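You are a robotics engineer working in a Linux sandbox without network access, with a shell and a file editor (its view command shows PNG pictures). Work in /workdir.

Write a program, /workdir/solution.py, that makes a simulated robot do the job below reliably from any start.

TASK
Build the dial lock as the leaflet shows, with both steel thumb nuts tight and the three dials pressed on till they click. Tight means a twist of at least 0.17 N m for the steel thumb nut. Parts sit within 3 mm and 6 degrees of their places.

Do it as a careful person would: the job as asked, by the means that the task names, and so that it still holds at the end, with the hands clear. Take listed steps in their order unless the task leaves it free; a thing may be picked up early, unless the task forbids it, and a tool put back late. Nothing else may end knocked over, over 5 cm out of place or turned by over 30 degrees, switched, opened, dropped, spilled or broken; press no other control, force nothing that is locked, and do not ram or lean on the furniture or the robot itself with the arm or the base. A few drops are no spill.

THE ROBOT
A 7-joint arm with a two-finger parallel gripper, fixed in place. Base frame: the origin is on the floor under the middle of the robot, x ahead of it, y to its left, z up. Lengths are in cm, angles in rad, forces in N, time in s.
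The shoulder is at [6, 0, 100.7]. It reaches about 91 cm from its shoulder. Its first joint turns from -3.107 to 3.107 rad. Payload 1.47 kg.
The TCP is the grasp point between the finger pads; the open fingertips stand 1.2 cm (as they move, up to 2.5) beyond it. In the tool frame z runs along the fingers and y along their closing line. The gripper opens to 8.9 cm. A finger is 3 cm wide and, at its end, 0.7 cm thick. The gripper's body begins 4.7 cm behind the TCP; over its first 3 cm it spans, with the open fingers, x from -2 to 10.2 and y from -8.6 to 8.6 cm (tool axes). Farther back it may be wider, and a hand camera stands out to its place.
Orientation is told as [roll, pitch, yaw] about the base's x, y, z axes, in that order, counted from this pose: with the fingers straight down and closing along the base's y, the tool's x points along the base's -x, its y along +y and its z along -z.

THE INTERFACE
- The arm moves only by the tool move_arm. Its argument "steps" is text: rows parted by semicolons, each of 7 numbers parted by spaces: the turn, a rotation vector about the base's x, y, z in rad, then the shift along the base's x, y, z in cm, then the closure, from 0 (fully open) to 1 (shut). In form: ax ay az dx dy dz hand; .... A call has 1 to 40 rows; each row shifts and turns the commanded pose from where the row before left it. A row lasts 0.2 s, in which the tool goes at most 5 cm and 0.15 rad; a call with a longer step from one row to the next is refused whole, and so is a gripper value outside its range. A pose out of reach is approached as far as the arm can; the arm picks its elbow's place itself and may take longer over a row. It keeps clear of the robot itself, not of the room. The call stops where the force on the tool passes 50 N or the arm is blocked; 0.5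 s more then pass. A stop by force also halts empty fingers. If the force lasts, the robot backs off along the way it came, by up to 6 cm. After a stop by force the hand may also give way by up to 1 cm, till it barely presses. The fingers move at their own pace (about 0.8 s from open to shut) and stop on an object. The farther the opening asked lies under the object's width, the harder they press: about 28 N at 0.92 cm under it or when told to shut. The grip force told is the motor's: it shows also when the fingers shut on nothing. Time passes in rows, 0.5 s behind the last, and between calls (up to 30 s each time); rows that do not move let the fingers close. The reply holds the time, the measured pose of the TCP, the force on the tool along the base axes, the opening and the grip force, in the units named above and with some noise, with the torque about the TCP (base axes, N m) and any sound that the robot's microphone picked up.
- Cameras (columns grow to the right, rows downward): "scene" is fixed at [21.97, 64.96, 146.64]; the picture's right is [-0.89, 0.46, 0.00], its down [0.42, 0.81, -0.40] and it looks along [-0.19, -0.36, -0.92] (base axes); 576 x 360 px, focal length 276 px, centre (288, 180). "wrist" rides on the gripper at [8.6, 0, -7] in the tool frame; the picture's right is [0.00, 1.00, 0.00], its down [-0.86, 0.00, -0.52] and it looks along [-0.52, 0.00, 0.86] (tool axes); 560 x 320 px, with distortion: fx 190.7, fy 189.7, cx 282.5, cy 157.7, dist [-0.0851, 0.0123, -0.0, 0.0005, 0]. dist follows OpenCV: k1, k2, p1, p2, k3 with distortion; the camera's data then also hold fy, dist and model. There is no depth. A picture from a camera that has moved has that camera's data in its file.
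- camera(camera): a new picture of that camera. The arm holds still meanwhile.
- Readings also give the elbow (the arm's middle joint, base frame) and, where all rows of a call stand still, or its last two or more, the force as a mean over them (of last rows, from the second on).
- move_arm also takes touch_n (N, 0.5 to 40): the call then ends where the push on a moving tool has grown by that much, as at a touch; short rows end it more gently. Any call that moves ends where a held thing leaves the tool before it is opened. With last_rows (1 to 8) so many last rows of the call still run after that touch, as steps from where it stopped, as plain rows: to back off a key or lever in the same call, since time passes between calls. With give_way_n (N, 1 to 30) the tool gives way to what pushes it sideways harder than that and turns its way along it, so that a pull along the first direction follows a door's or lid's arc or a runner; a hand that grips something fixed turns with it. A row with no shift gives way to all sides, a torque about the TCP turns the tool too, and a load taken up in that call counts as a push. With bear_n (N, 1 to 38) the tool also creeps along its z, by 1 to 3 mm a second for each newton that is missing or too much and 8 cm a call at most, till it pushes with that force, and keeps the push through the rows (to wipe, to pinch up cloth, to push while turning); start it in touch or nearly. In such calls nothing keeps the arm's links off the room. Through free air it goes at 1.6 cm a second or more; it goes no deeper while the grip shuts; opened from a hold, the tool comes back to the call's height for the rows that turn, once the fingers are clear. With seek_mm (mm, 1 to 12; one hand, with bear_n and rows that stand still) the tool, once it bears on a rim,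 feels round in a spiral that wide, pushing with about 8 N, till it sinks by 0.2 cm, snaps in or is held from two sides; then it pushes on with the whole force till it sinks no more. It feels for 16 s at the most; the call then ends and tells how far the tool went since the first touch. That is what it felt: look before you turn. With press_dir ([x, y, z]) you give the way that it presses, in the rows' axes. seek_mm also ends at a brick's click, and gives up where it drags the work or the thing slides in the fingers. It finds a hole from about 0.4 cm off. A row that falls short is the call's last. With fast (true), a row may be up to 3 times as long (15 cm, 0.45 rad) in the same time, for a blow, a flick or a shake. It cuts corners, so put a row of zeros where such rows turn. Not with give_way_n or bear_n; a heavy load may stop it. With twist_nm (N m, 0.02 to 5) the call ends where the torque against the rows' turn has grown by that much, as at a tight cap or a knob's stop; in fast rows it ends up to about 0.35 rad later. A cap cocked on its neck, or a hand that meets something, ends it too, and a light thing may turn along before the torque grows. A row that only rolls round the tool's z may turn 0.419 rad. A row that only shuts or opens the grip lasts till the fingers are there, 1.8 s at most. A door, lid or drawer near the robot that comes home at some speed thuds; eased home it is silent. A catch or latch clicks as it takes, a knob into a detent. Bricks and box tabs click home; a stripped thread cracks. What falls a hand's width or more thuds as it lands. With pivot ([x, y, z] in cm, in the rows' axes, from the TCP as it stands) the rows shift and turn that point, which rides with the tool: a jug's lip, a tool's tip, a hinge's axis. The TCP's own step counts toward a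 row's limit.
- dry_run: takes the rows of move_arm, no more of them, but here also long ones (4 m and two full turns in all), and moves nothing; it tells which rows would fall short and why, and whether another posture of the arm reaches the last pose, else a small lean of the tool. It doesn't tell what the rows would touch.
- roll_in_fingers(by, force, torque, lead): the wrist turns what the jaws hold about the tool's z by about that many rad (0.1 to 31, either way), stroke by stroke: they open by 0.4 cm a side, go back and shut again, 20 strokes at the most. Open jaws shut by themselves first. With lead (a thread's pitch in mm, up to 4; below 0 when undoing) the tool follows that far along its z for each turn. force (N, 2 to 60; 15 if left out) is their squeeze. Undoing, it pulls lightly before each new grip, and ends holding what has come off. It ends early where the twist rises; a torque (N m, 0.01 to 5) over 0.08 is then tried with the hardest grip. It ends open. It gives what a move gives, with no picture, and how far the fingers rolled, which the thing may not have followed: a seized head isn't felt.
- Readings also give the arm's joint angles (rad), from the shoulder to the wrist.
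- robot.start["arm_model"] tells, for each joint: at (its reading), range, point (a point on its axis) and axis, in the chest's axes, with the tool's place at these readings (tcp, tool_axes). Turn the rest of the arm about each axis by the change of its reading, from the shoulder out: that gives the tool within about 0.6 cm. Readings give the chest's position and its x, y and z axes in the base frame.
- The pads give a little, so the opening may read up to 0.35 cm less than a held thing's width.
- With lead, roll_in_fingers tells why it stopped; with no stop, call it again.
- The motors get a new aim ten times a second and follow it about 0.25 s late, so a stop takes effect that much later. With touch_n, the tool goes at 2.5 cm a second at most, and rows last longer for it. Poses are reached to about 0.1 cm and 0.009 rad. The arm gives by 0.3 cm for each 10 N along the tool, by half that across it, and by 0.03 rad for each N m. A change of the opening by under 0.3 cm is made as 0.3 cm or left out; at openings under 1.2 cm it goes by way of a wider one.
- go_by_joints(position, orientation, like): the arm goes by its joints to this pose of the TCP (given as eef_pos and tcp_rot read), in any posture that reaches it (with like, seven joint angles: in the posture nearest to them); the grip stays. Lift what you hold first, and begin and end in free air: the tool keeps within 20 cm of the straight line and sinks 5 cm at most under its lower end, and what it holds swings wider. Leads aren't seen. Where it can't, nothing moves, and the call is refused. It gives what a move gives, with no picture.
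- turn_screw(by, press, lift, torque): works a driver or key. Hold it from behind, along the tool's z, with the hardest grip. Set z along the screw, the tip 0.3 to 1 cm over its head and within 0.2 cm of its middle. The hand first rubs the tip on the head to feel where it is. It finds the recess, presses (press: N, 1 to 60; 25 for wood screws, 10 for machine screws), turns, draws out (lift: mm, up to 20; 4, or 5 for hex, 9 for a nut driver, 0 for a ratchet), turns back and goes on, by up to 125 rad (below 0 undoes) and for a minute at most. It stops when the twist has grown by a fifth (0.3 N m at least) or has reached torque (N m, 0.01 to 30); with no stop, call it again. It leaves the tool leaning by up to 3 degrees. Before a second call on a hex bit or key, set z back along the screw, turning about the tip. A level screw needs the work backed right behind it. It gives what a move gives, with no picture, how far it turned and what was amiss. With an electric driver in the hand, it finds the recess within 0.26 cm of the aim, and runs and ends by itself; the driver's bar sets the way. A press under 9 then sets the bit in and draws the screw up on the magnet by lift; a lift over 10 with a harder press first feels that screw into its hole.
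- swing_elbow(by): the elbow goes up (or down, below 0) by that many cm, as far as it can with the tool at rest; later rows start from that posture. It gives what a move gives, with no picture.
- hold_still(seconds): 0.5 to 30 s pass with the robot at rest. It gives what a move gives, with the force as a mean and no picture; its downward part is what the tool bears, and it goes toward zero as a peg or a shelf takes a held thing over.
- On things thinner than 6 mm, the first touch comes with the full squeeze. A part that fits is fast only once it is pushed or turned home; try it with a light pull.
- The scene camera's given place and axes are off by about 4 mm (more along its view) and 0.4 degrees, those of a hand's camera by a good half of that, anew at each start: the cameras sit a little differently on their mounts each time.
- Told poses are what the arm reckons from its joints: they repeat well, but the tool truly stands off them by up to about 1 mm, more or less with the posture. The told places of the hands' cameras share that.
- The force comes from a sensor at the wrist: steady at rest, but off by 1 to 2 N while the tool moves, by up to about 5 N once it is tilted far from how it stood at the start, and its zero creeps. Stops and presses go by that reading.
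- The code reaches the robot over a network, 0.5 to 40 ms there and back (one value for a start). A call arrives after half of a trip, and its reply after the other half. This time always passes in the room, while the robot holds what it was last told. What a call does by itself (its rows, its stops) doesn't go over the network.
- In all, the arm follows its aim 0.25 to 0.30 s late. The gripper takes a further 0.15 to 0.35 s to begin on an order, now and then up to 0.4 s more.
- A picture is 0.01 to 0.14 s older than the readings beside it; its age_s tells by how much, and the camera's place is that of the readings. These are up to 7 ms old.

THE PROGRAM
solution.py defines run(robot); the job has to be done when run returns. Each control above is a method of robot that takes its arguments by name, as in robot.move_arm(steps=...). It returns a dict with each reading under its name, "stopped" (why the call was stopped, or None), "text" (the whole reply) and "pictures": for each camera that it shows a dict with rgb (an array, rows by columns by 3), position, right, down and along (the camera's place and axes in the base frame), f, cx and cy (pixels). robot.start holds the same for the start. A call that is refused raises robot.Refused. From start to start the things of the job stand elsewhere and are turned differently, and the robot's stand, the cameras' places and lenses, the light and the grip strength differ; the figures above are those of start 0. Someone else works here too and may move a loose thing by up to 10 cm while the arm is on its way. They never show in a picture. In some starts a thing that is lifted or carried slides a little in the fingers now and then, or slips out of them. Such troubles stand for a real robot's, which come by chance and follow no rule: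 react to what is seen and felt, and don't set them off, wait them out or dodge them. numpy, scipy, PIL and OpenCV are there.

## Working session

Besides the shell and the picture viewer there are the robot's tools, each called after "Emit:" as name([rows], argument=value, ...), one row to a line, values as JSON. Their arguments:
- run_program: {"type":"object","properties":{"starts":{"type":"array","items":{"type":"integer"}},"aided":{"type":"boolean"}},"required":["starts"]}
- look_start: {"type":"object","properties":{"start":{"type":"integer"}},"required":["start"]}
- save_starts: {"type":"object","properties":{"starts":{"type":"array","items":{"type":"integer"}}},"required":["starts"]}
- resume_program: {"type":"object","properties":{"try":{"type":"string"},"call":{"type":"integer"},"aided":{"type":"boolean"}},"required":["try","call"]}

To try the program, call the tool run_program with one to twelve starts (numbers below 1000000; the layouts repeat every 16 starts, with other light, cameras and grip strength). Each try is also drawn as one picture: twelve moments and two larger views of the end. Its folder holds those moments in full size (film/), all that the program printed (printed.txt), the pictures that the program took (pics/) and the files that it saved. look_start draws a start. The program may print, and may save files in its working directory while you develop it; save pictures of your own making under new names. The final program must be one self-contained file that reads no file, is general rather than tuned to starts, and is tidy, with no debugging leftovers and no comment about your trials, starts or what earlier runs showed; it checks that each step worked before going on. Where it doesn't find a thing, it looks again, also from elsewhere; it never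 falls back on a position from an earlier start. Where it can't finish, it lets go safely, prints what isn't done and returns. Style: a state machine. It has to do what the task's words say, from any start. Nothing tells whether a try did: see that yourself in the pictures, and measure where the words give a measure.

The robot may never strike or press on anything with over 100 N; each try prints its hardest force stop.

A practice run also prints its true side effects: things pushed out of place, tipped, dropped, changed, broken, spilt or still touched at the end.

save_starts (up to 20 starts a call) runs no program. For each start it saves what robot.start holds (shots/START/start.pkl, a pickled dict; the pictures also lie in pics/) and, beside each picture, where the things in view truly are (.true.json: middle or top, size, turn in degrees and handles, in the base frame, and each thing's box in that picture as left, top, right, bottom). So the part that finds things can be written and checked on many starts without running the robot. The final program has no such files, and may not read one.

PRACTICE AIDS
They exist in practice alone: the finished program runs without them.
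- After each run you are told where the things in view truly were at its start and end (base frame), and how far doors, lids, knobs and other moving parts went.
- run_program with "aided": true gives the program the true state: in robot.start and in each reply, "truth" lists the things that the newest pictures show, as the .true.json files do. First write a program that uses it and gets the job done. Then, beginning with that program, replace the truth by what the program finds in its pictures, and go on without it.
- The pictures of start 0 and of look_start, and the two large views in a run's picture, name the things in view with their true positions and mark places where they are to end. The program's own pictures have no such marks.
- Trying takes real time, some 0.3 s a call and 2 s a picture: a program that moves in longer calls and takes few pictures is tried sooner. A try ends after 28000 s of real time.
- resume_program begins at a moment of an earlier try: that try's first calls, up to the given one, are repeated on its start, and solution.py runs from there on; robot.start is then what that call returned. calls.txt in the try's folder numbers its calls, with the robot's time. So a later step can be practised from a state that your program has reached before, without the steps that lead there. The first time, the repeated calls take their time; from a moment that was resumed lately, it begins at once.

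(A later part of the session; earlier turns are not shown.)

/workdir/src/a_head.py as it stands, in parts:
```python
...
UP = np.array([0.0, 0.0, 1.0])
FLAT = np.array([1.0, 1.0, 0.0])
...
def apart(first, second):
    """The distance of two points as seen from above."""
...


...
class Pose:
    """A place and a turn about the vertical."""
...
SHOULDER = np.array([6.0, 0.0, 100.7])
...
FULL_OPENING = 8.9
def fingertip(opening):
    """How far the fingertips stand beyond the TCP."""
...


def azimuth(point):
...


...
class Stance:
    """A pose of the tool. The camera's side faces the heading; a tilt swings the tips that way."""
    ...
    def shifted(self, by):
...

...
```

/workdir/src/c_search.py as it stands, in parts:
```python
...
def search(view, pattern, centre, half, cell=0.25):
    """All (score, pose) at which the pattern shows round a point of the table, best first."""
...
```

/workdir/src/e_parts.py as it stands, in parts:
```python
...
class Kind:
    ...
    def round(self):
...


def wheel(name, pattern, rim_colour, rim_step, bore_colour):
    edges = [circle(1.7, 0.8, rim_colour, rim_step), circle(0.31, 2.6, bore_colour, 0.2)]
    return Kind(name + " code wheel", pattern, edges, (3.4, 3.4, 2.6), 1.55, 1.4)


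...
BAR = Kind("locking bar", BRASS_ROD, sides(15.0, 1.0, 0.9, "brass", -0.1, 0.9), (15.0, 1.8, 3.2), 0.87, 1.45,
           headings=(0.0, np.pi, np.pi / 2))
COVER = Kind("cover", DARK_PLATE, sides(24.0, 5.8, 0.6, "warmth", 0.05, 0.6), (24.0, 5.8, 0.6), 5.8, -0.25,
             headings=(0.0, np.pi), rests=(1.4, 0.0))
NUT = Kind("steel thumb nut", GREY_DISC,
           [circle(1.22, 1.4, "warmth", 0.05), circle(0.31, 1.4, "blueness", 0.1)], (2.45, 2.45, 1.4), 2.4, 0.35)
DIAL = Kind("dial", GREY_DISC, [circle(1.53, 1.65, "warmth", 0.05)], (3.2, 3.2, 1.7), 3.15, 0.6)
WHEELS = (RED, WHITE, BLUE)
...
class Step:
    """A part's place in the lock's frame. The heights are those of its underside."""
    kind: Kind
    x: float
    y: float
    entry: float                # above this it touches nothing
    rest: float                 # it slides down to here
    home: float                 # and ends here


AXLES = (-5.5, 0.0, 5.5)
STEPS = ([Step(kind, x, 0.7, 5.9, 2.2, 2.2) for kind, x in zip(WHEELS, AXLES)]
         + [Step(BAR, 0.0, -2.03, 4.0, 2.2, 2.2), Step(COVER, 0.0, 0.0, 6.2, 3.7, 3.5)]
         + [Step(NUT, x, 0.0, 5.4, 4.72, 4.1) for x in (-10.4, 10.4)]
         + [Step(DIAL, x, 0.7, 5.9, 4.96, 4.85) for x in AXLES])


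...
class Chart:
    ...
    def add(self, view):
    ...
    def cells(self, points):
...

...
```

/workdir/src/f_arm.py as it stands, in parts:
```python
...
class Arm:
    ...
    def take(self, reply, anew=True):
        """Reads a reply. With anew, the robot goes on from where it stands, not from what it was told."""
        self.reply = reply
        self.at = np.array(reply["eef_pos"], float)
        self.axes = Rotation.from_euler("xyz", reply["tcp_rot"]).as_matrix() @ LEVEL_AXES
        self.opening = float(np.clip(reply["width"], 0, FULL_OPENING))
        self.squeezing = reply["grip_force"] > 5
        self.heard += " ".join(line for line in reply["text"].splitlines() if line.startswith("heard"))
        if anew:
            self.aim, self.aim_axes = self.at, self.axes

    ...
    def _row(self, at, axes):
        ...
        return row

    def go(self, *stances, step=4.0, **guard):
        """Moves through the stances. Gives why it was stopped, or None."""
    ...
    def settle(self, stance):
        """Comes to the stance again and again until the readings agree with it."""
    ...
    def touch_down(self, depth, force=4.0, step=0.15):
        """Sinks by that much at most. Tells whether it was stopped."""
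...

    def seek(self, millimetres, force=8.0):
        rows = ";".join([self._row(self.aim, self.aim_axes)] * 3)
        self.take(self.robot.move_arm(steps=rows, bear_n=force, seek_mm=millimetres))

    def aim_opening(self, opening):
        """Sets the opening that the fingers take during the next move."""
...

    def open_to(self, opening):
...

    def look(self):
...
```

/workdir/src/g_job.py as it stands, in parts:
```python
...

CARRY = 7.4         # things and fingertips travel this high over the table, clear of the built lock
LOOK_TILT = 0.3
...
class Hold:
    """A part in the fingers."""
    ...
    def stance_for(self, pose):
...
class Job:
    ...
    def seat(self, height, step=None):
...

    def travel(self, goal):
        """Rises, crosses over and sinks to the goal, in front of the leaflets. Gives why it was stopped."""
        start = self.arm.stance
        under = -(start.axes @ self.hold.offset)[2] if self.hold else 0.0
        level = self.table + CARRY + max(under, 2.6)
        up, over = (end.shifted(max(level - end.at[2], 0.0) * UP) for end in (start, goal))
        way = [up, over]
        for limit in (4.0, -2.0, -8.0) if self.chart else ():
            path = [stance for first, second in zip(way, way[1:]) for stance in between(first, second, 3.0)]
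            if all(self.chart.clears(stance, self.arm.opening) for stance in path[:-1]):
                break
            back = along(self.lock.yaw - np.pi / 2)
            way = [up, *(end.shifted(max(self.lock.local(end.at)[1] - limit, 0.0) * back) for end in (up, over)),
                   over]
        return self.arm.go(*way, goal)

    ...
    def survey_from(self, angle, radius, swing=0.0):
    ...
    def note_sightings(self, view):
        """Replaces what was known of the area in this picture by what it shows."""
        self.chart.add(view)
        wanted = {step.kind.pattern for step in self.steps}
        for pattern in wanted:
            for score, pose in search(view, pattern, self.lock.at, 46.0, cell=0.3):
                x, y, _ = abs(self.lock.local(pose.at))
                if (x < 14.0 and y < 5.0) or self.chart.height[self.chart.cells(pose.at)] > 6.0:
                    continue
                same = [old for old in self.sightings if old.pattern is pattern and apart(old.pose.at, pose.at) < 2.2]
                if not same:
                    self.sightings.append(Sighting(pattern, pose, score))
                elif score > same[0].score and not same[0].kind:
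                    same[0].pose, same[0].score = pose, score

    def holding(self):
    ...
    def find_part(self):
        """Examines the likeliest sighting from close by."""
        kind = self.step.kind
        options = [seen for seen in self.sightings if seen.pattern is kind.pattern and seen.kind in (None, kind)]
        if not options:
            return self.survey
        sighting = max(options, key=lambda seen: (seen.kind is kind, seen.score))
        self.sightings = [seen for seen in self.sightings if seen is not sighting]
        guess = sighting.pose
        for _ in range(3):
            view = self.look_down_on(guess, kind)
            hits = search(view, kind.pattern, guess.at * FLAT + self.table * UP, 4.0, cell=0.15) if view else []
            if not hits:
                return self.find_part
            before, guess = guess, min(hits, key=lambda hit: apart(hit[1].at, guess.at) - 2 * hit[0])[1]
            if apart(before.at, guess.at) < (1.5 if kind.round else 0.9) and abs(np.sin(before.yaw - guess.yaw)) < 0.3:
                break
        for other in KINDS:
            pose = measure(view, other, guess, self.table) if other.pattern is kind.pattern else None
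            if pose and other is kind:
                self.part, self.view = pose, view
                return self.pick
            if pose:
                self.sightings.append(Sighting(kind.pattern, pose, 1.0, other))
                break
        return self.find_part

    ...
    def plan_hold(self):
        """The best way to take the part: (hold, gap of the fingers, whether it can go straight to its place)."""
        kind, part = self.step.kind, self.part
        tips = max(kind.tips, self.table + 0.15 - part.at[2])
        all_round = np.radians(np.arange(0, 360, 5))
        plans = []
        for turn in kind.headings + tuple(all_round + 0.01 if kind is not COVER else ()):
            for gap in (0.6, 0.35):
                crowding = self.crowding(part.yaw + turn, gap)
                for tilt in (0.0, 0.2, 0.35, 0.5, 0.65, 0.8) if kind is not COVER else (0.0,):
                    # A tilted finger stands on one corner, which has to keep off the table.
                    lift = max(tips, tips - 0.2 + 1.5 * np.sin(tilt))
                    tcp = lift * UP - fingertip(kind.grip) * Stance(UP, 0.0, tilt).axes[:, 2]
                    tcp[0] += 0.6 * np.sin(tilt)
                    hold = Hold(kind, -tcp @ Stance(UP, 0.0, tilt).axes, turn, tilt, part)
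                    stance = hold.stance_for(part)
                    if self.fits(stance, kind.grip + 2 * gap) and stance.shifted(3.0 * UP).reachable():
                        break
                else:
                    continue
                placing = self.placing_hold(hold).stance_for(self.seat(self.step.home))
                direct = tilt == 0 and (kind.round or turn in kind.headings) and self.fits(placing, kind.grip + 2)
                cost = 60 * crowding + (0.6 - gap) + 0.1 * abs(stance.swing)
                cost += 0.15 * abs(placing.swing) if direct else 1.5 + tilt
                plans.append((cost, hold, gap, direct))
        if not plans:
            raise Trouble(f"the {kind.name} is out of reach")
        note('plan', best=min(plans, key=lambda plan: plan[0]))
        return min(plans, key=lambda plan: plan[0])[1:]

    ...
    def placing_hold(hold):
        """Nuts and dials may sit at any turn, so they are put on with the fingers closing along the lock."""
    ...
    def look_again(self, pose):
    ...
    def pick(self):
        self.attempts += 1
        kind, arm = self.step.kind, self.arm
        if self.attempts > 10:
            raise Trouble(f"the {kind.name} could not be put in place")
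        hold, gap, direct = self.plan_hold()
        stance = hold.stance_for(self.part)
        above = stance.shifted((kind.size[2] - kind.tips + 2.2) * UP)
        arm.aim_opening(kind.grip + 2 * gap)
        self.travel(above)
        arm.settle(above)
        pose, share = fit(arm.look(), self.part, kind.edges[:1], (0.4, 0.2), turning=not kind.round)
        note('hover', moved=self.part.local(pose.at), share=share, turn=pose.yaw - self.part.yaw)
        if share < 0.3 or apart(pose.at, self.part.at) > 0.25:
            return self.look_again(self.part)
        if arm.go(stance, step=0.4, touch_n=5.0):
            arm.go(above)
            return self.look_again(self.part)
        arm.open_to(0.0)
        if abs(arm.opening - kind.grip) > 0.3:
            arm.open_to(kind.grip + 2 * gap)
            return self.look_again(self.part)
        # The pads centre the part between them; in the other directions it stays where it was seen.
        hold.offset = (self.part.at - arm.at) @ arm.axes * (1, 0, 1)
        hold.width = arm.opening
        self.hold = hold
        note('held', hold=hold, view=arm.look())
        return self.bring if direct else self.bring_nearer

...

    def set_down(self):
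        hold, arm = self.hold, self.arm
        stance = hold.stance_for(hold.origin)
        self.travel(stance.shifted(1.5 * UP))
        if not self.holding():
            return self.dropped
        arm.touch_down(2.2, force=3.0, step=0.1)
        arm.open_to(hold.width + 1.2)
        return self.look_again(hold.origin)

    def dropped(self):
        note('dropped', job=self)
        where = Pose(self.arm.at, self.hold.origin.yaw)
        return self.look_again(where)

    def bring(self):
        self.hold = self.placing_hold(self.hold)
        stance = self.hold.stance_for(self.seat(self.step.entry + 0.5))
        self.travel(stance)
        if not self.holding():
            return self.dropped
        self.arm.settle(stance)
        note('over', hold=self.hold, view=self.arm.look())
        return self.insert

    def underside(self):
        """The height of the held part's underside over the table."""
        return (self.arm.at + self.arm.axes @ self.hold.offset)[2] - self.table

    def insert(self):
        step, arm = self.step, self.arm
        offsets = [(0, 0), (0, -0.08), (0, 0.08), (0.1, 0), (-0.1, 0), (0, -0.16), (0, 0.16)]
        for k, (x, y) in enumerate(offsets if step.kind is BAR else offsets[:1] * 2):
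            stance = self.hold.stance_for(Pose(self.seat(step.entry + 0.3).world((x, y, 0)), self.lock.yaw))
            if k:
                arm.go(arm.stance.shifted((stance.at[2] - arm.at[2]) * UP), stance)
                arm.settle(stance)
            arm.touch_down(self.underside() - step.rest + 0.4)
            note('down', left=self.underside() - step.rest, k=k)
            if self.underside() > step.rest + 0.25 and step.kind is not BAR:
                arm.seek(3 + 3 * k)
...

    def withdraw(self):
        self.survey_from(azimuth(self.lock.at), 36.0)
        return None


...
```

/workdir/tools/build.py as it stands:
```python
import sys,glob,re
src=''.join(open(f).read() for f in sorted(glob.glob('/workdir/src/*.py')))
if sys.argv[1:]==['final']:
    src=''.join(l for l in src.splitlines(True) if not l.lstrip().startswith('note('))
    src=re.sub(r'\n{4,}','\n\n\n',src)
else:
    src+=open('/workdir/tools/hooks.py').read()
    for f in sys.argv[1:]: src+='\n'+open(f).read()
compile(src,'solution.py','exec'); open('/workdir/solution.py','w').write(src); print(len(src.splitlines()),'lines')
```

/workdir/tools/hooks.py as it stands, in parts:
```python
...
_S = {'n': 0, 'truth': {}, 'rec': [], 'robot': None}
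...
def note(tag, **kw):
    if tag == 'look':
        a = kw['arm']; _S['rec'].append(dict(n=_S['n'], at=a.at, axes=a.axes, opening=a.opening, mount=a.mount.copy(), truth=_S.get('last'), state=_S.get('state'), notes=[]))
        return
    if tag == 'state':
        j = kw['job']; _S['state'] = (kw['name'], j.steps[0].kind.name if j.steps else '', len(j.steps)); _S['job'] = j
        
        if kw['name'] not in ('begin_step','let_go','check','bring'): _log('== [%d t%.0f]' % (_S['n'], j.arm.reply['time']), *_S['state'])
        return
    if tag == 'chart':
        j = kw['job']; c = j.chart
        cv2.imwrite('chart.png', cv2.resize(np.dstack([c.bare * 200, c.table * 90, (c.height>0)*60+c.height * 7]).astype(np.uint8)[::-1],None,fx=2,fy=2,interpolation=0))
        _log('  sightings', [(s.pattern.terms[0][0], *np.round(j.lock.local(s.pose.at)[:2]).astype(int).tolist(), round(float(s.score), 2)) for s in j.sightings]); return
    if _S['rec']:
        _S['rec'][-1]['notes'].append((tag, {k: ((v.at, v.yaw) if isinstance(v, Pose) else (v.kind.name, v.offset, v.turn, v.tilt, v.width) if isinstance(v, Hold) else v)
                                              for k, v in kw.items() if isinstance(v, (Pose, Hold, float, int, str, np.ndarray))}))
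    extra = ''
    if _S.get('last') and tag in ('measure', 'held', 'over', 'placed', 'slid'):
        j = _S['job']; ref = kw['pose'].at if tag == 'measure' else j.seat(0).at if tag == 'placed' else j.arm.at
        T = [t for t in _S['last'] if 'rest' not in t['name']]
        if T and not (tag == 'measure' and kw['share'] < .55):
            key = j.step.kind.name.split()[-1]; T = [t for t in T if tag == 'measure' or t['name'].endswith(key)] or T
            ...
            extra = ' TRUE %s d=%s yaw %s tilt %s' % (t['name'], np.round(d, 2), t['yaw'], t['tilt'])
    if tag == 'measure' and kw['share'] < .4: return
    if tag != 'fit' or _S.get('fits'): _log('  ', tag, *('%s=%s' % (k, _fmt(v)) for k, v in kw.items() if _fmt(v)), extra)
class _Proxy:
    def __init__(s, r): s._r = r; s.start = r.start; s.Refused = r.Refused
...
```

View /workdir/view/a.png

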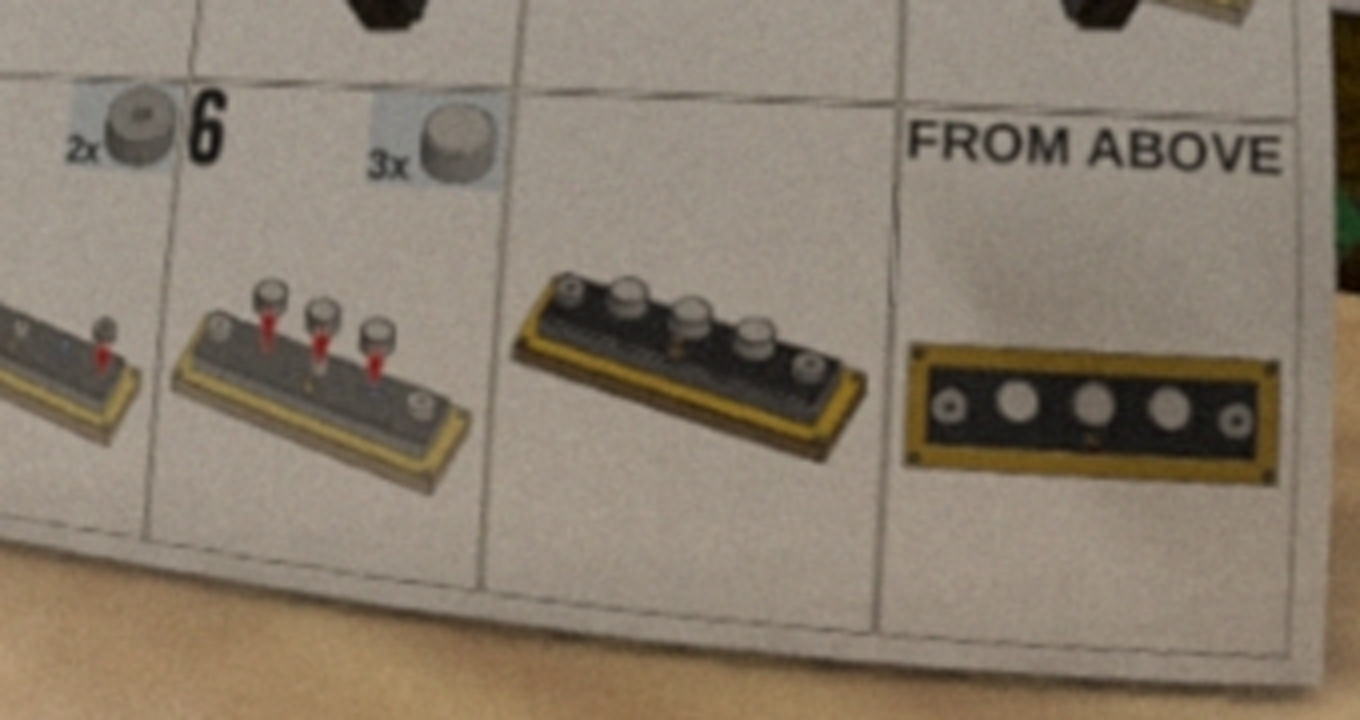

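```bash
cd /workdir && python3 - <<'E'
def edit(p,*pairs):
    s=open(p).read()
    for a,b in pairs:
        assert s.count(a)==1,(p,a,s.count(a))
        s=s.replace(a,b)
    open(p,'w').write(s)
def cut(p,a,b,new):
    s=open(p).read(); i=s.index(a); j=s.index(b,i); open(p,'w').write(s[:i]+new+s[j:])
edit('src/e_parts.py',('(3.4, 3.4, 2.6), 1.55, 1.4)','(3.4, 3.4, 2.6), 1.55, 1.05)'),('5.8, -0.25,','5.8, -0.9,'),('2.4, 0.35)','2.4, 0.25)'),('3.15, 0.6)','3.15, 0.25)'),
 ('''    rest: float                 # it slides down to here
''','''    release: float              # it is lowered to here
'''),
 ('''STEPS = ([Step(kind, x, 0.7, 5.9, 2.2, 2.2) for kind, x in zip(WHEELS, AXLES)]
         + [Step(BAR, 0.0, -2.03, 4.0, 2.2, 2.2), Step(COVER, 0.0, 0.0, 6.2, 3.7, 3.5)]
         + [Step(NUT, x, 0.0, 5.4, 4.72, 4.1) for x in (-10.4, 10.4)]
         + [Step(DIAL, x, 0.7, 5.9, 4.96, 4.85) for x in AXLES])
''','''STEPS = ([Step(kind, x, 0.7, 5.9, 2.7, 2.2) for kind, x in zip(WHEELS, AXLES)]
         + [Step(BAR, 0.0, -2.03, 4.0, 2.35, 2.2), Step(COVER, 0.0, 0.0, 5.9, 4.5, 3.5)]
         + [Step(NUT, x, 0.0, 5.4, 4.8, 4.1) for x in (-10.4, 10.4)]
         + [Step(DIAL, x, 0.7, 5.9, 5.1, 4.85) for x in AXLES])
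'''))
edit('src/f_arm.py',('''        self.squeezing = reply["grip_force"] > 5
''','''        self.force = np.array(reply["force"], float)
        self.squeezing = reply["grip_force"] > 5
'''),
('''    def seek(self, millimetres, force=8.0):
        rows = ";".join([self._row(self.aim, self.aim_axes)] * 3)
        self.take(self.robot.move_arm(steps=rows, bear_n=force, seek_mm=millimetres))
''','''    def seek(self, millimetres):
        """Feels round for a hole. Tells whether it found one."""
        rows = ";".join([self._row(self.aim, self.aim_axes)] * 3)
        self.take(self.robot.move_arm(steps=rows, bear_n=8.0, seek_mm=millimetres))
        return "it sank" in (self.reply["stopped"] or "")

    def press_till_click(self, limit=44.0):
        """Pushes down ever harder, without leaning or pushing sideways. Tells whether it clicked."""
        start, idle = self.stance, self.force
        self.heard = ""
        self.touch_down(1.6, step=0.1)
        for _ in range(24):
            push = self.force - idle
            if "snap" in self.heard or push[2] > limit:
                break
            lean = Rotation.from_matrix(start.axes @ self.axes.T).as_rotvec()
            at = self.aim + 0.03 * push * FLAT - 0.2 * UP
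            axes = Rotation.from_rotvec(0.5 * lean).as_matrix() @ self.aim_axes
            reply = self.robot.move_arm(steps=";".join(self._row(at, axes) for _ in range(4)))
            self.take(reply, anew=bool(reply["stopped"]))
            note('push', force=self.force - idle, at=self.at - start.at, lean=lean)
            if reply["stopped"]:
                break
        self.go(start, step=0.8)
        return "snap" in self.heard
'''))
p='src/g_job.py'
edit(p,('CARRY = 7.4         # things and fingertips travel this high over the table, clear of the built lock',
 'CARRY = 7.8         # things and fingertips travel this high over the table, clear of the built lock'),
 ('''    def travel(self, goal):''','''    def travel(self, goal, clearance=CARRY):'''),
 ('''        level = self.table + CARRY + max(under, 2.6)
''','''        level = self.table + clearance + max(under, 2.6)
'''),
 ('''        return self.arm.go(*way, goal)''','''        return self.arm.go(*way, goal, step=2.0 if self.hold else 4.0)'''),
 ('''        """Replaces what was known of the area in this picture by what it shows."""''','''        """Adds what this picture shows of the table and of the parts still wanted."""'''),
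 ('''                self.part, self.view = pose, view
''','''                self.part, self.view = pose, view
                self.chart.add(view)
'''),
 ('''                    lift = max(tips, tips - 0.2 + 1.5 * np.sin(tilt))
                    tcp = lift * UP - fingertip(kind.grip) * Stance(UP, 0.0, tilt).axes[:, 2]
                    tcp[0] += 0.6 * np.sin(tilt)
                    hold = Hold(kind, -tcp @ Stance(UP, 0.0, tilt).axes, turn, tilt, part)
''','''                    corner = np.array([-0.45 if tilt else -1.5, 0.0, tips]) @ Stance(UP, 0.0, tilt).axes
                    hold = Hold(kind, (-1.5, 0.0, fingertip(kind.grip)) - corner, turn, tilt, part)
'''),
 ('self.table + 0.15 - part.at[2]','self.table + 0.2 - part.at[2]'),
 ('''        if arm.go(stance, step=0.4, touch_n=5.0):
            arm.go(above)
            return self.look_again(self.part)
''','''        if arm.go(stance, step=0.4, touch_n=5.0):
            if arm.at[2] > stance.at[2] + 0.3:
                arm.go(above)
                return self.look_again(self.part)
            arm.go(arm.stance.shifted(0.25 * UP))
'''))
cut(p,'    def set_down(self):','    def withdraw(self):','''    def set_down(self):
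        """Puts the part on the table; over bare table it is hardly lifted for that."""
        hold, arm = self.hold, self.arm
        stance = hold.stance_for(hold.origin)
        way = np.linspace(arm.at + arm.axes @ hold.offset, hold.origin.at, 30)
        room = self.chart.room()[self.chart.cells(way)][apart(way, way[0]) > 6.5]
        low = hold.kind.round and self.underside() < 1.0 and np.all(room > 3.2)
        self.travel(stance.shifted((1.0 if low else 1.8) * UP), 0.8 if low else CARRY)
        if not self.holding():
            return self.dropped
        arm.touch_down(self.underside() - (hold.origin.at[2] - self.table) + 0.4, force=3.0, step=0.1)
        arm.open_to(hold.width + 1.2)
        return self.look_again(hold.origin)

    def dropped(self):
        """Looks for a part that has left the fingers."""
        note('dropped', job=self)
        where = Pose(self.arm.at, self.hold.origin.yaw)
        self.hold = None
        view = self.survey_from(azimuth(where.at), min(apart(where.at, SHOULDER), 56.0))
        if view:
            self.note_sightings(view)
        return self.find_part

    def bring(self):
        self.hold = self.placing_hold(self.hold)
        stance = self.hold.stance_for(self.seat(self.step.entry + 1.6))
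        self.travel(stance)
        if not self.holding():
            return self.dropped
        self.arm.settle(stance)
        note('over', hold=self.hold, view=self.arm.look())
        return self.insert

    def underside(self):
        """The height of the held part's underside over the table, if it has not slid in the fingers."""
        return (self.arm.at + self.arm.axes @ self.hold.offset)[2] - self.table

    def insert(self):
        """Lowers the part; if it bears too soon, feels for its seat."""
        step, arm = self.step, self.arm
        for reach in (3, 6):
            arm.touch_down(self.underside() - step.release + 0.15)
            note('down', left=self.underside() - step.release)
            seated = self.holding() and (self.underside() < step.release + 0.2 or arm.seek(reach))
            note('sought', left=self.underside() - step.release, seated=seated)
            if not self.holding():
                return self.dropped
            if seated:
                return self.let_go
            above = self.hold.stance_for(self.seat(step.entry + 1.6))
            arm.go(arm.stance.shifted((above.at[2] - arm.at[2]) * UP), above, step=1.0)
            arm.settle(above)
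        return self.set_down

    def let_go(self):
        kind = self.step.kind
        self.arm.open_to(kind.grip + 0.8)
        self.hold = None
        return {NUT: self.tighten, DIAL: self.press}.get(kind, self.check)

    def tighten(self):
        """Spins the nut down its stud till the twist is reached."""
        arm, turned = self.arm, 0.0
        arm.go(replace(arm.stance, at=self.seat(self.step.release + 0.35 + fingertip(NUT.grip)).at))
        for _ in range(5):
            arm.take(self.robot.roll_in_fingers(by=6 * np.pi, force=15, torque=0.25, lead=1.0))
            arm.aim_opening(arm.opening)
            turned += arm.reply.get("fingers rolled", 0.0)
            if arm.reply["stopped"]:
                break
        note('tight', turned=turned, text=arm.reply['stopped'])
        return self.check

    def press(self):
        arm = self.arm
        top = self.seat(self.step.home + DIAL.size[2] + fingertip(0.0)).at
        arm.go(Stance(top + 0.9 * UP, arm.stance.heading))
        arm.open_to(0.0)
        arm.press_till_click()
        return self.check

    def check(self):
        above = Stance(self.seat(13.5).at, self.lock.yaw + np.pi / 2)
        self.arm.go(self.arm.stance.shifted((above.at[2] - self.arm.at[2]) * UP))
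        self.arm.aim_opening(FULL_OPENING)
        self.travel(above)
        note('placed', view=self.arm.look())
        self.steps.pop(0)
        return self.begin_step

''')
edit('tools/hooks.py',("    if tag == 'measure' and kw['share'] < .4: return\n","    if tag == 'measure' and kw['share'] < .4: return\n    if tag == 'push' and 'snap' not in _S['job'].arm.heard and kw['force'][2] < 40: return\n"))
E
python3 tools/build.py
```

```text
1120 lines
```

Emit:
run_program(starts=[4,7,0,1,2,3], aided=true)

```text
start 4: the program ran to its end; ended at 783 s after 292 calls; force stops 0; side effects: none; picture: runs/019_start4/film.png
truly, at the start (base frame, cm): red code wheel middle [52.4, 50.8, 75.3], turned -30.0 degrees; white code wheel middle [46.7, 55.2, 75.3], turned -6.0 degrees; blue code wheel middle [46.5, 28.5, 75.3], turned -46.0 degrees; locking bar middle [50.2, 15.5, 75.6], turned 131.0 degrees; black lock cover middle [30.1, 45.2, 75.7], turned -44.0 degrees; number dial middle [43.2, 34.6, 74.8], turned -128.0 degrees; number dial middle [65.1, 23.4, 74.8], turned -18.0 degrees; number dial middle [80.7, 38.7, 74.8], turned -15.0 degrees; steel thumb nut middle [62.7, 29.9, 74.7], turned 45.0 degrees; steel thumb nut middle [68.0, 31.5, 74.7], turned -7.0 degrees
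truly, at the end (base frame, cm): locking bar middle [47.9, 41.6, 77.8], turned -45.0 degrees; black lock cover middle [49.0, 42.8, 77.8], turned -45.0 degrees; number dial middle [49.6, 43.3, 79.7], turned -124.0 degrees; number dial middle [45.7, 47.2, 79.7], turned 8.0 degrees; number dial middle [53.5, 39.4, 79.7], turned 3.0 degrees; steel thumb nut middle [41.8, 50.2, 78.8], turned 46.0 degrees; steel thumb nut middle [56.5, 35.4, 78.8], turned 0.0 degrees; cover rest middle [30.1, 45.2, 74.7], turned -44.0 degrees

start 7: the program ran to its end; ended at 872 s after 326 calls; force stops 0; side effects: none; picture: runs/019_start7/film.png
truly, at the start (base frame, cm): red code wheel middle [34.1, 48.7, 75.3], turned 122.0 degrees; white code wheel middle [21.9, 66.1, 75.3], turned 37.0 degrees; blue code wheel middle [14.5, 65.2, 75.3], turned -134.0 degrees; locking bar middle [40.1, 35.8, 75.6], turned -30.0 degrees; black lock cover middle [20.8, 47.3, 75.7], turned -47.0 degrees; number dial middle [46.6, 57.2, 74.8], turned -36.0 degrees; number dial middle [56.2, 21.1, 74.8], turned -19.0 degrees; number dial middle [75.8, 43.7, 74.8], turned 151.0 degrees; steel thumb nut middle [45.2, 25.1, 74.7], turned 57.0 degrees; steel thumb nut middle [56.7, 32.7, 74.7], turned 44.0 degrees; cover rest middle [20.8, 47.3, 74.7], turned -47.0 degrees
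truly, at the end (base frame, cm): locking bar middle [40.8, 48.6, 77.8], turned -45.0 degrees; black lock cover middle [42.1, 49.7, 77.8], turned -45.0 degrees; number dial middle [38.7, 54.3, 79.7], turned -47.0 degrees; number dial middle [42.5, 50.4, 79.7], turned 7.0 degrees; number dial middle [46.4, 46.5, 79.7], turned 162.0 degrees; steel thumb nut middle [49.4, 42.5, 78.8], turned 54.0 degrees; steel thumb nut middle [34.7, 57.2, 78.8], turned 40.0 degrees; cover rest middle [20.8, 47.3, 74.7], turned -47.0 degrees

start 0: the program ran to its end; ended at 895 s after 343 calls; force stops 0; side effects: none; picture: runs/019_start0/film.png
truly, at the start (base frame, cm): red code wheel middle [21.4, 58.2, 75.3], turned 46.0 degrees; white code wheel middle [35.3, 66.2, 75.3], turned 151.0 degrees; blue code wheel middle [26.0, 69.4, 75.3], turned -88.0 degrees; locking bar middle [47.9, 33.2, 75.6], turned 141.0 degrees; black lock cover middle [29.6, 39.4, 75.7], turned -34.0 degrees; number dial middle [49.2, 20.7, 74.8], turned 32.0 degrees; number dial middle [68.8, 37.2, 74.8], turned 52.0 degrees; number dial middle [60.8, 23.2, 74.8], turned 39.0 degrees; steel thumb nut middle [48.8, 55.7, 74.7], turned 70.0 degrees; steel thumb nut middle [60.6, 43.4, 74.7], turned 157.0 degrees; blue latch cover middle [4.2, 72.1, 74.2], turned -42.0 degrees
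truly, at the end (base frame, cm): locking bar middle [44.4, 45.0, 77.8], turned -45.0 degrees; black lock cover middle [45.7, 46.3, 77.8], turned -45.0 degrees; number dial middle [46.1, 46.8, 79.7], turned 52.0 degrees; number dial middle [50.0, 42.9, 79.7], turned 66.0 degrees; number dial middle [42.2, 50.7, 79.7], turned 63.0 degrees; steel thumb nut middle [53.0, 39.0, 78.8], turned -81.0 degrees; steel thumb nut middle [38.3, 53.7, 78.8], turned 173.0 degrees; cover rest middle [29.6, 39.4, 74.7], turned -34.0 degrees

start 1: the program ran to its end; ended at 809 s after 309 calls; force stops 0; side effects: none; picture: runs/019_start1/film.png
truly, at the start (base frame, cm): red code wheel middle [51.6, 51.7, 75.3], turned 16.0 degrees; white code wheel middle [28.9, 65.9, 75.3], turned -87.0 degrees; blue code wheel middle [40.6, 59.5, 75.3], turned 53.0 degrees; locking bar middle [44.9, 17.4, 75.6], turned -143.0 degrees; black lock cover middle [26.0, 36.6, 75.7], turned -23.0 degrees; number dial middle [62.2, 24.8, 74.8], turned -85.0 degrees; number dial middle [58.1, 17.3, 74.8], turned -27.0 degrees; number dial middle [43.4, 28.4, 74.8], turned 138.0 degrees; steel thumb nut middle [49.3, 11.3, 74.7], turned -65.0 degrees; steel thumb nut middle [37.1, 23.8, 74.7], turned 84.0 degrees; cover rest middle [26.0, 36.6, 74.7], turned -23.0 degrees; blue latch cover middle [7.8, 61.5, 74.2], turned -42.0 degrees
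truly, at the end (base frame, cm): locking bar middle [47.8, 34.5, 77.8], turned -45.0 degrees; black lock cover middle [49.2, 35.8, 77.8], turned -45.0 degrees; number dial middle [45.7, 40.1, 79.7], turned -25.0 degrees; number dial middle [53.5, 32.3, 79.7], turned 9.0 degrees; number dial middle [49.6, 36.2, 79.7], turned 147.0 degrees; steel thumb nut middle [56.5, 28.4, 78.8], turned -49.0 degrees; steel thumb nut middle [41.8, 43.1, 78.8], turned 90.0 degrees; cover rest middle [26.0, 36.6, 74.7], turned -23.0 degrees

start 2: the program ran to its end; ended at 427 s after 272 calls; force stops 0; side effects: none; picture: runs/019_start2/film.png
truly, at the start (base frame, cm): red code wheel middle [37.5, 66.1, 75.3], turned -95.0 degrees; white code wheel middle [23.8, 48.3, 75.3], turned 154.0 degrees; blue code wheel middle [39.2, 51.0, 75.3], turned -151.0 degrees; locking bar middle [60.6, 9.9, 75.6], turned -136.0 degrees; black lock cover middle [22.2, 30.5, 75.7], turned -40.0 degrees; number dial middle [45.9, 14.0, 74.8], turned -53.0 degrees; number dial middle [37.9, 12.4, 74.8], turned -123.0 degrees; number dial middle [60.5, 20.2, 74.8], turned 172.0 degrees; steel thumb nut middle [35.7, 33.7, 74.7], turned 120.0 degrees; steel thumb nut middle [48.9, 37.8, 74.7], turned -129.0 degrees; blue latch cover middle [0.7, 61.5, 74.2], turned -42.0 degrees; rusty slide bolt middle [-3.2, 68.2, 75.8], turned 43.0 degrees; cover rest middle [22.2, 30.5, 74.7], turned -40.0 degrees
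truly, at the end (base frame, cm): red code wheel middle [38.6, 40.1, 77.5], turned -45.0 degrees; white code wheel middle [42.6, 36.2, 77.5], turned -48.0 degrees; blue code wheel middle [46.5, 32.4, 77.5], turned -44.0 degrees; locking bar middle [40.8, 34.5, 77.8], turned -45.0 degrees; black lock cover middle [42.0, 35.7, 77.8], turned -45.0 degrees; number dial middle [45.9, 14.0, 74.8], turned -53.0 degrees; number dial middle [37.9, 12.4, 74.8], turned -123.0 degrees; number dial middle [60.5, 20.2, 74.8], turned 172.0 degrees; steel thumb nut middle [35.7, 33.7, 74.7], turned 120.0 degrees; steel thumb nut middle [48.9, 37.8, 74.7], turned -129.0 degrees; cover rest middle [22.2, 30.5, 74.7], turned -40.0 degrees; leaflet middle [63.6, 51.8, 87.3], turned -52.0 degrees
Stopped: the steel thumb nut could not be put in place
Not done: steel thumb nut at X = -10.4 cm
Not done: steel thumb nut at X = +10.4 cm
Not done: dial at X = -5.5 cm
Not done: dial at X = +0.0 cm
Not done: dial at X = +5.5 cm

start 3: the program ran to its end; ended at 910 s after 333 calls; force stops 0; side effects: none; picture: runs/019_start3/film.png
truly, at the start (base frame, cm): red code wheel middle [48.5, 12.7, 75.3], turned -124.0 degrees; white code wheel middle [57.7, -2.3, 75.3], turned 62.0 degrees; blue code wheel middle [43.6, -12.9, 75.3], turned 112.0 degrees; locking bar middle [39.3, -32.6, 75.6], turned -71.0 degrees; black lock cover middle [30.9, -1.7, 75.7], turned -92.0 degrees; number dial middle [33.0, -19.5, 74.8], turned -26.0 degrees; number dial middle [49.2, -26.2, 74.8], turned -71.0 degrees; number dial middle [32.3, -39.9, 74.8], turned -66.0 degrees; steel thumb nut middle [57.2, -17.7, 74.7], turned 47.0 degrees; steel thumb nut middle [32.5, -28.5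, 74.7], turned -19.0 degrees; cover rest middle [30.9, -1.7, 74.7], turned -92.0 degrees; blue latch cover middle [39.0, 38.0, 74.2], turned -87.0 degrees; rusty slide bolt middle [41.0, 45.5, 75.8], turned -2.0 degrees; brass thumb nut middle [56.0, 39.0, 74.7], turned -90.0 degrees
truly, at the end (base frame, cm): locking bar middle [48.1, -9.5, 77.8], turned -90.0 degrees; black lock cover middle [50.0, -9.5, 77.8], turned -90.0 degrees; number dial middle [50.7, -9.5, 79.7], turned 7.0 degrees; number dial middle [50.7, -4.0, 79.7], turned -1.0 degrees; number dial middle [50.7, -15.0, 79.7], turned -11.0 degrees; steel thumb nut middle [50.0, 0.9, 78.8], turned 54.0 degrees; steel thumb nut middle [50.0, -19.9, 78.8], turned 13.0 degrees; cover rest middle [30.9, -1.7, 74.7], turned -92.0 degrees
```

```bash
cd /workdir && cat > tools/summ.py <<'E'
import sys,re,glob,numpy as np
# compact anomaly report per run:  summ.py 019
for d in sorted(sum((glob.glob('/workdir/runs/%s*'%a) for a in sys.argv[1:]),[])):
    try: L=open(d+'/log.txt').read().split('\n')
    except Exception: continue
    ev=[];cur='';held=None;turns=[];push=[];picks=0
    for l in L:
        m=re.match(r'== \[(\d+) t\d+\] (\S+) (.*) (\d+)$',l)
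        if m:
            n=m[1];cur=m[3].split(' ')[0 if 'wheel' in m[3] else -1]+m[4]
            if m[2]=='pick': picks+=1
            if m[2] not in ('unfold','find_case','measure_case','find_part','pick','insert','tighten','press','withdraw','bring_nearer','look_over','inspect'): ev.append('%s:%s@%s'%(m[2],cur,n))
        v=lambda: np.array(re.search(r'd=\[([^\]]*)\]',l)[1].split(),float)
        if l.startswith('   held') and 'TRUE' in l: held=v()
        if l.startswith('   over') and 'TRUE' in l and held is not None:
            t=int(l.split('tilt ')[-1])
            if np.linalg.norm(v()-held)>.22 or t>2: ev.append('SLID:%s@%s%s t%d'%(cur,n,np.round(v()-held,2).tolist(),t))
        if 'left the tool' in l: ev.append('LEFT')
        if 'seek_mm' in l: ev.append('seek:%s%s'%(cur,'' if 'it sank' in l else '(NO)'))
        if l.startswith('   tight'): turns.append(round(float(re.search(r'turned=(\S+)',l)[1])/6.283,1))
        if l.startswith('   push'): push.append(int(float(re.search(r'force=\[([^\]]*)\]',l)[1].split()[2])))
        if l.startswith('   hover'):
            sh=float(re.search(r'share=(\S+)',l)[1])
            if sh<.45: ev.append('hover:%s %.2f'%(cur,sh))
        if l.startswith('   placed') and 'TRUE' in l and (int(l.split('tilt ')[-1])>2 or abs(v()[:2]).max()>.35): ev.append('PLACED:%s%s t%s'%(cur,v().tolist(),l.split('tilt ')[-1]))
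        if 'stopped' in l and not any(k in l for k in ('touch','it sank','twist at the wrist','left the tool','seek_mm')): ev.append('STOP@'+l.split()[0]+l.split('|')[-1][:60])
        if 'heard' in l and 'snap' not in l: ev.append('HEARD@'+l.split()[0]+l.split('|')[-1][:30])
        if 'Traceback' in l: ev.append('CRASH')
    out=[]
    for e in ev:
        if out and out[-1][0].split('@')[0]==e.split('@')[0]: out[-1][1]+=1
        else: out.append([e,1])
    print(d.split('/')[-1],'picks',picks,'turns',turns,'push',push,'|',' '.join(e+('x%d'%k if k>1 else '') for e,k in out))
E
python3 tools/summ.py 019; awk '/find_part steel thumb nut 5/{f=1} f' runs/019_start2/log.txt | cut -c1-200 | head -16
```

```text
019_start0 picks 13 turns [6.1, 6.5] push [27, 29, 16] | seek:red10 set_down:white9@66 SLID:white9@73[-0.17, -0.14, -0.03] t0 set_down:blue8@104 seek:dial3 set_down:dial1@310
019_start1 picks 11 turns [5.9, 6.0] push [28, 21, 28] | survey:dial1@271 seek:dial1
019_start2 picks 18 turns [] push [] | set_down:red10@33 LEFT dropped:blue8@101 seek:blue8
019_start3 picks 12 turns [6.0, 6.1] push [25, 19, 21] | hover:red10 0.00 survey:red10@32 set_down:blue8@85 seek:blue8(NO) survey:cover6@159x2 SLID:cover6@167[0.01, 0.09, 0.22] t0 seek:nut5 seek:dial3 seek:dial2
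019_start4 picks 11 turns [6.0, 5.9] push [22, 17, 29] | seek:white9 seek:bar7 set_down:dial1@253
019_start7 picks 12 turns [6.0, 6.0] push [21, 17, 32] | set_down:red10@48 SLID:red10@55[-0.05, -0.22, 0.02] t0 survey:bar7@112 seek:cover6 set_down:dial1@289
== [169 t305] find_part steel thumb nut 5
   measure kind=dial pose=Pose([45.87 13.93 73.99],0.0) share=0.978  TRUE number dial d=[0.03 0.07 0.81] yaw -53.0 tilt 0
== [171 t308] find_part steel thumb nut 5
   measure kind=dial pose=Pose([37.83 12.33 73.99],0.0) share=1.000  TRUE number dial d=[0.07 0.07 0.81] yaw -123.0 tilt 0
== [173 t310] find_part steel thumb nut 5
   measure kind=steel thumb nut pose=Pose([35.68 33.7  73.99],0.0) share=0.800  TRUE steel thumb nut d=[0.02 0.   0.71] yaw 120.0 tilt 0
== [175 t312] pick steel thumb nut 5
   plan best=(8.427,Hold([0.   0.   2.74] turn 36 tilt 0.00 w 0.00),0.600,True) 
   hover moved=[-0.049 -0.024  0.   ] share=0.825 turn=0.000 
     #183 move_arm {'touch_n': 5.0} [35.67, 33.72, 78.36] F [-0.4, -0.9, 1.8] w 3.59 | stopped in row 7: touch (line)
== [184 t323] find_part steel thumb nut 5
   measure kind=steel thumb nut pose=Pose([35.68 33.7  73.99],0.0) share=0.800  TRUE steel thumb nut d=[ 0.02 -0.    0.71] yaw 120.0 tilt 0
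== [186 t325] pick steel thumb nut 5
   plan best=(8.542,Hold([0.   0.   2.74] turn 56 tilt 0.00 w 0.00),0.600,True) 
   hover moved=[-0.064 -0.056  0.   ] share=0.825 turn=0.000 
     #194 move_arm {'touch_n': 5.0} [35.67, 33.69, 78.35] F [-0.8, -0.9, 1.8] w 3.63 | stopped in row 7: touch (line)
```

```bash
cd /workdir && python3 - <<'E'
import cv2,numpy as np
a=cv2.imread('runs/019_start2/pics/175_wrist.png'); 
import glob
b=cv2.imread(sorted(glob.glob('runs/019_start2/pics/18[0-2]_wrist.png'))[0])
cv2.imwrite('view/a.png',cv2.resize(np.hstack([a[:,120:440],b[:,120:440]]),None,fx=2,fy=2,interpolation=cv2.INTER_CUBIC))
E
grep -n "blue code wheel 8" -A22 runs/019_start3/log.txt | grep "seek\|down\|sought\|over" | cut -c1-330 | head; grep -n "LEFT\|left the tool" -B3 -A8 runs/019_start2/log.txt | cut -c1-200;  grep -n "red code wheel 10" -A3 runs/019_start3/log.txt | head -16| cut -c1-170
```

```text
42-   hover moved=[0.001 0.054 0.   ] share=0.580 turn=0.000 
45:== [85 t165] set_down blue code wheel 8
51-   hover moved=[-0.003  0.048  0.   ] share=0.640 turn=0.000 
53-   over hold=Hold([-0.02 -0.    3.48] turn 101 tilt 0.00 w 1.55)  TRUE blue code wheel d=[-0.06 -0.06  2.22] yaw -89.0 tilt 0
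56-   down left=3.090 
57-     #108 move_arm {'bear_n': 8.0, 'seek_mm': 3} [50.63, -14.99, 79.68] F [3.9, -1.2, 7.0] w 1.55 | the tool went since the first touch: [-0.12, -0.03, -0.06]
58-   sought left=-0.570 seated=False 
59-   down left=-0.240 
60-   sought left=-0.240 seated=True 
67-   hover moved=[-0.    -0.051  0.   ] share=0.863 turn=0.004 
43-   plan best=(0.217,Hold([0.   0.   3.55] turn 86 tilt 0.00 w 0.00),0.600,True) 
44-   hover moved=[0.012 0.044 0.   ] share=0.592 turn=0.000 
45-   held hold=Hold([0.08 0.   3.6 ] turn 86 tilt 0.00 w 1.60)  TRUE blue code wheel d=[0.1  0.06 2.29] yaw -151.0 tilt 0
46:     #101 move_arm {} [40.04, 48.7, 85.4] F [-0.1, -0.2, 0.1] w 0.0 | stopped in row 7: the held thing left the tool
47-== [101 t178] dropped blue code wheel 8
48-   dropped 
49-== [103 t184] find_part blue code wheel 8
50-   measure kind=blue code wheel pose=Pose([37.4  55.15 73.99],0.0) share=0.960  TRUE blue code wheel d=[0.   0.05 1.31] yaw -142.0 tilt 0
51-== [105 t191] pick blue code wheel 8
52-   plan best=(0.209,Hold([0.   0.   3.55] turn 86 tilt 0.00 w 0.00),0.600,True) 
53-   hover moved=[0.044 0.003 0.   ] share=0.583 turn=0.000 
54-   held hold=Hold([ 0.07 -0.    3.59] turn 86 tilt 0.00 w 1.60)  TRUE blue code wheel d=[ 0.04 -0.06  2.28] yaw -142.0 tilt 0
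1:== [0 t0] unfold red code wheel 10
2:== [2 t5] find_case red code wheel 10
3-   case score=0.000 pose=None 
4-   case score=0.698 pose=Pose([50.2 -9.6 74. ],90.0) 
5-  sightings [('grey', 16, -1, 1.0), ('grey', 10, -17, 0.98), ('grey', 30, -18, 0.98), ('grey', -7, 8, 1.0), ('grey', 8, 7, 0.96), ('grey', 19, -18, 0.57), ('yellow', 22
6:== [12 t31] measure_case red code wheel 10
7-   lock pose=Pose([50.05 -9.45 74.07],-90.1) share=0.945 mount=[-0.241 -0.044  0.244 -0.001 -0.002 -0.002] views=6 
8:== [24 t56] find_part red code wheel 10
9-   measure kind=red code wheel pose=Pose([48.56 12.75 74.07],0.0) share=0.940  TRUE red code wheel d=[-0.06 -0.05  1.23] yaw -124.0 tilt 0
10:== [26 t60] pick red code wheel 10
11-   plan best=(0.098,Hold([0.   0.   3.55] turn 86 tilt 0.00 w 0.00),0.600,True) 
12-   hover moved=[0. 0. 0.] share=0.000 turn=0.000 
13:== [30 t66] find_part red code wheel 10
14:== [32 t70] find_part red code wheel 10
15:== [32 t70] survey red code wheel 10
16:== [34 t72] find_part red code wheel 10Traceback (most recent call last):
  File "<stdin>", line 4, in <module>
IndexError: list index out of range
```

View /workdir/view/a.png

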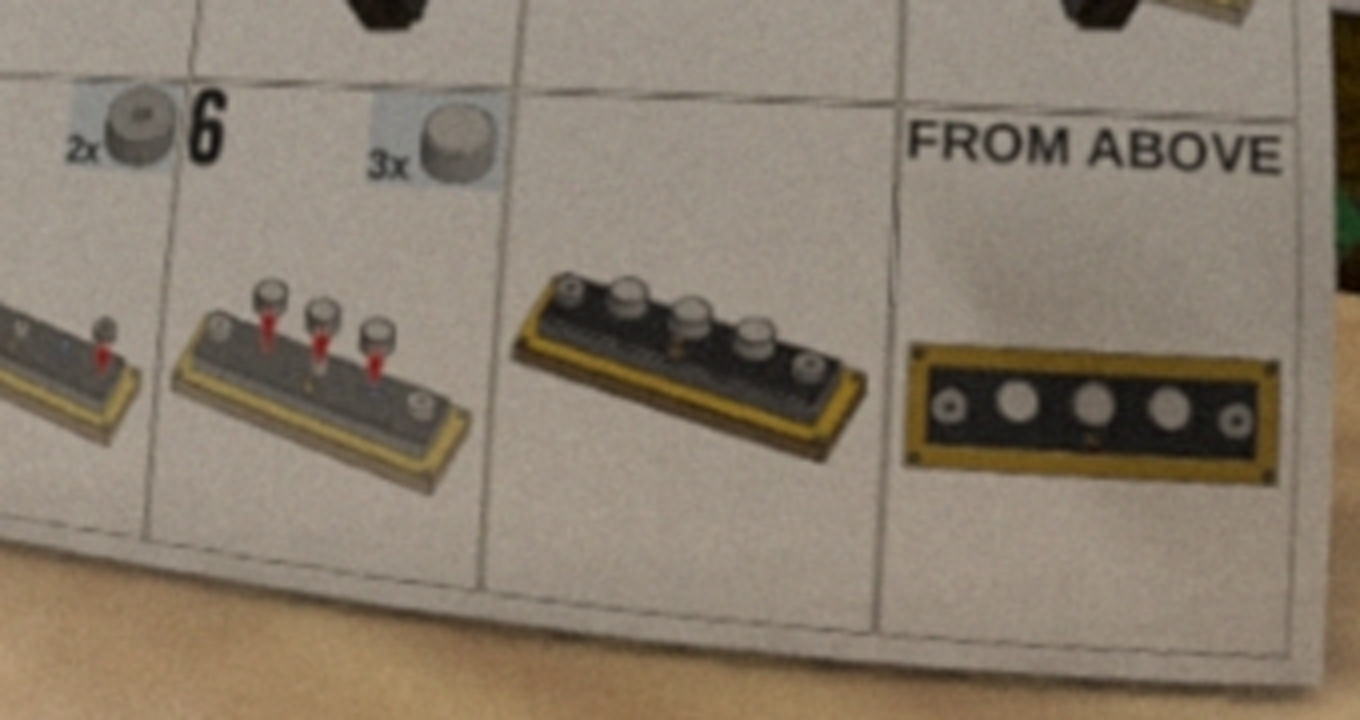

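```bash
cd /workdir && python3 - <<'E'
import cv2,numpy as np,glob
F=[f for f in sorted(glob.glob('runs/019_start2/pics/1[78]?_wrist.png')) if int(f.split('/')[-1][:3])>=174][:2]; print(F)
a,b=[cv2.imread(f) for f in F]
cv2.imwrite('view/a.png',cv2.resize(np.hstack([a[:,120:440],b[:,120:440]]),None,fx=2,fy=2,interpolation=cv2.INTER_CUBIC))
E
```

```text
['runs/019_start2/pics/175_wrist.png', 'runs/019_start2/pics/177_wrist.png']
```

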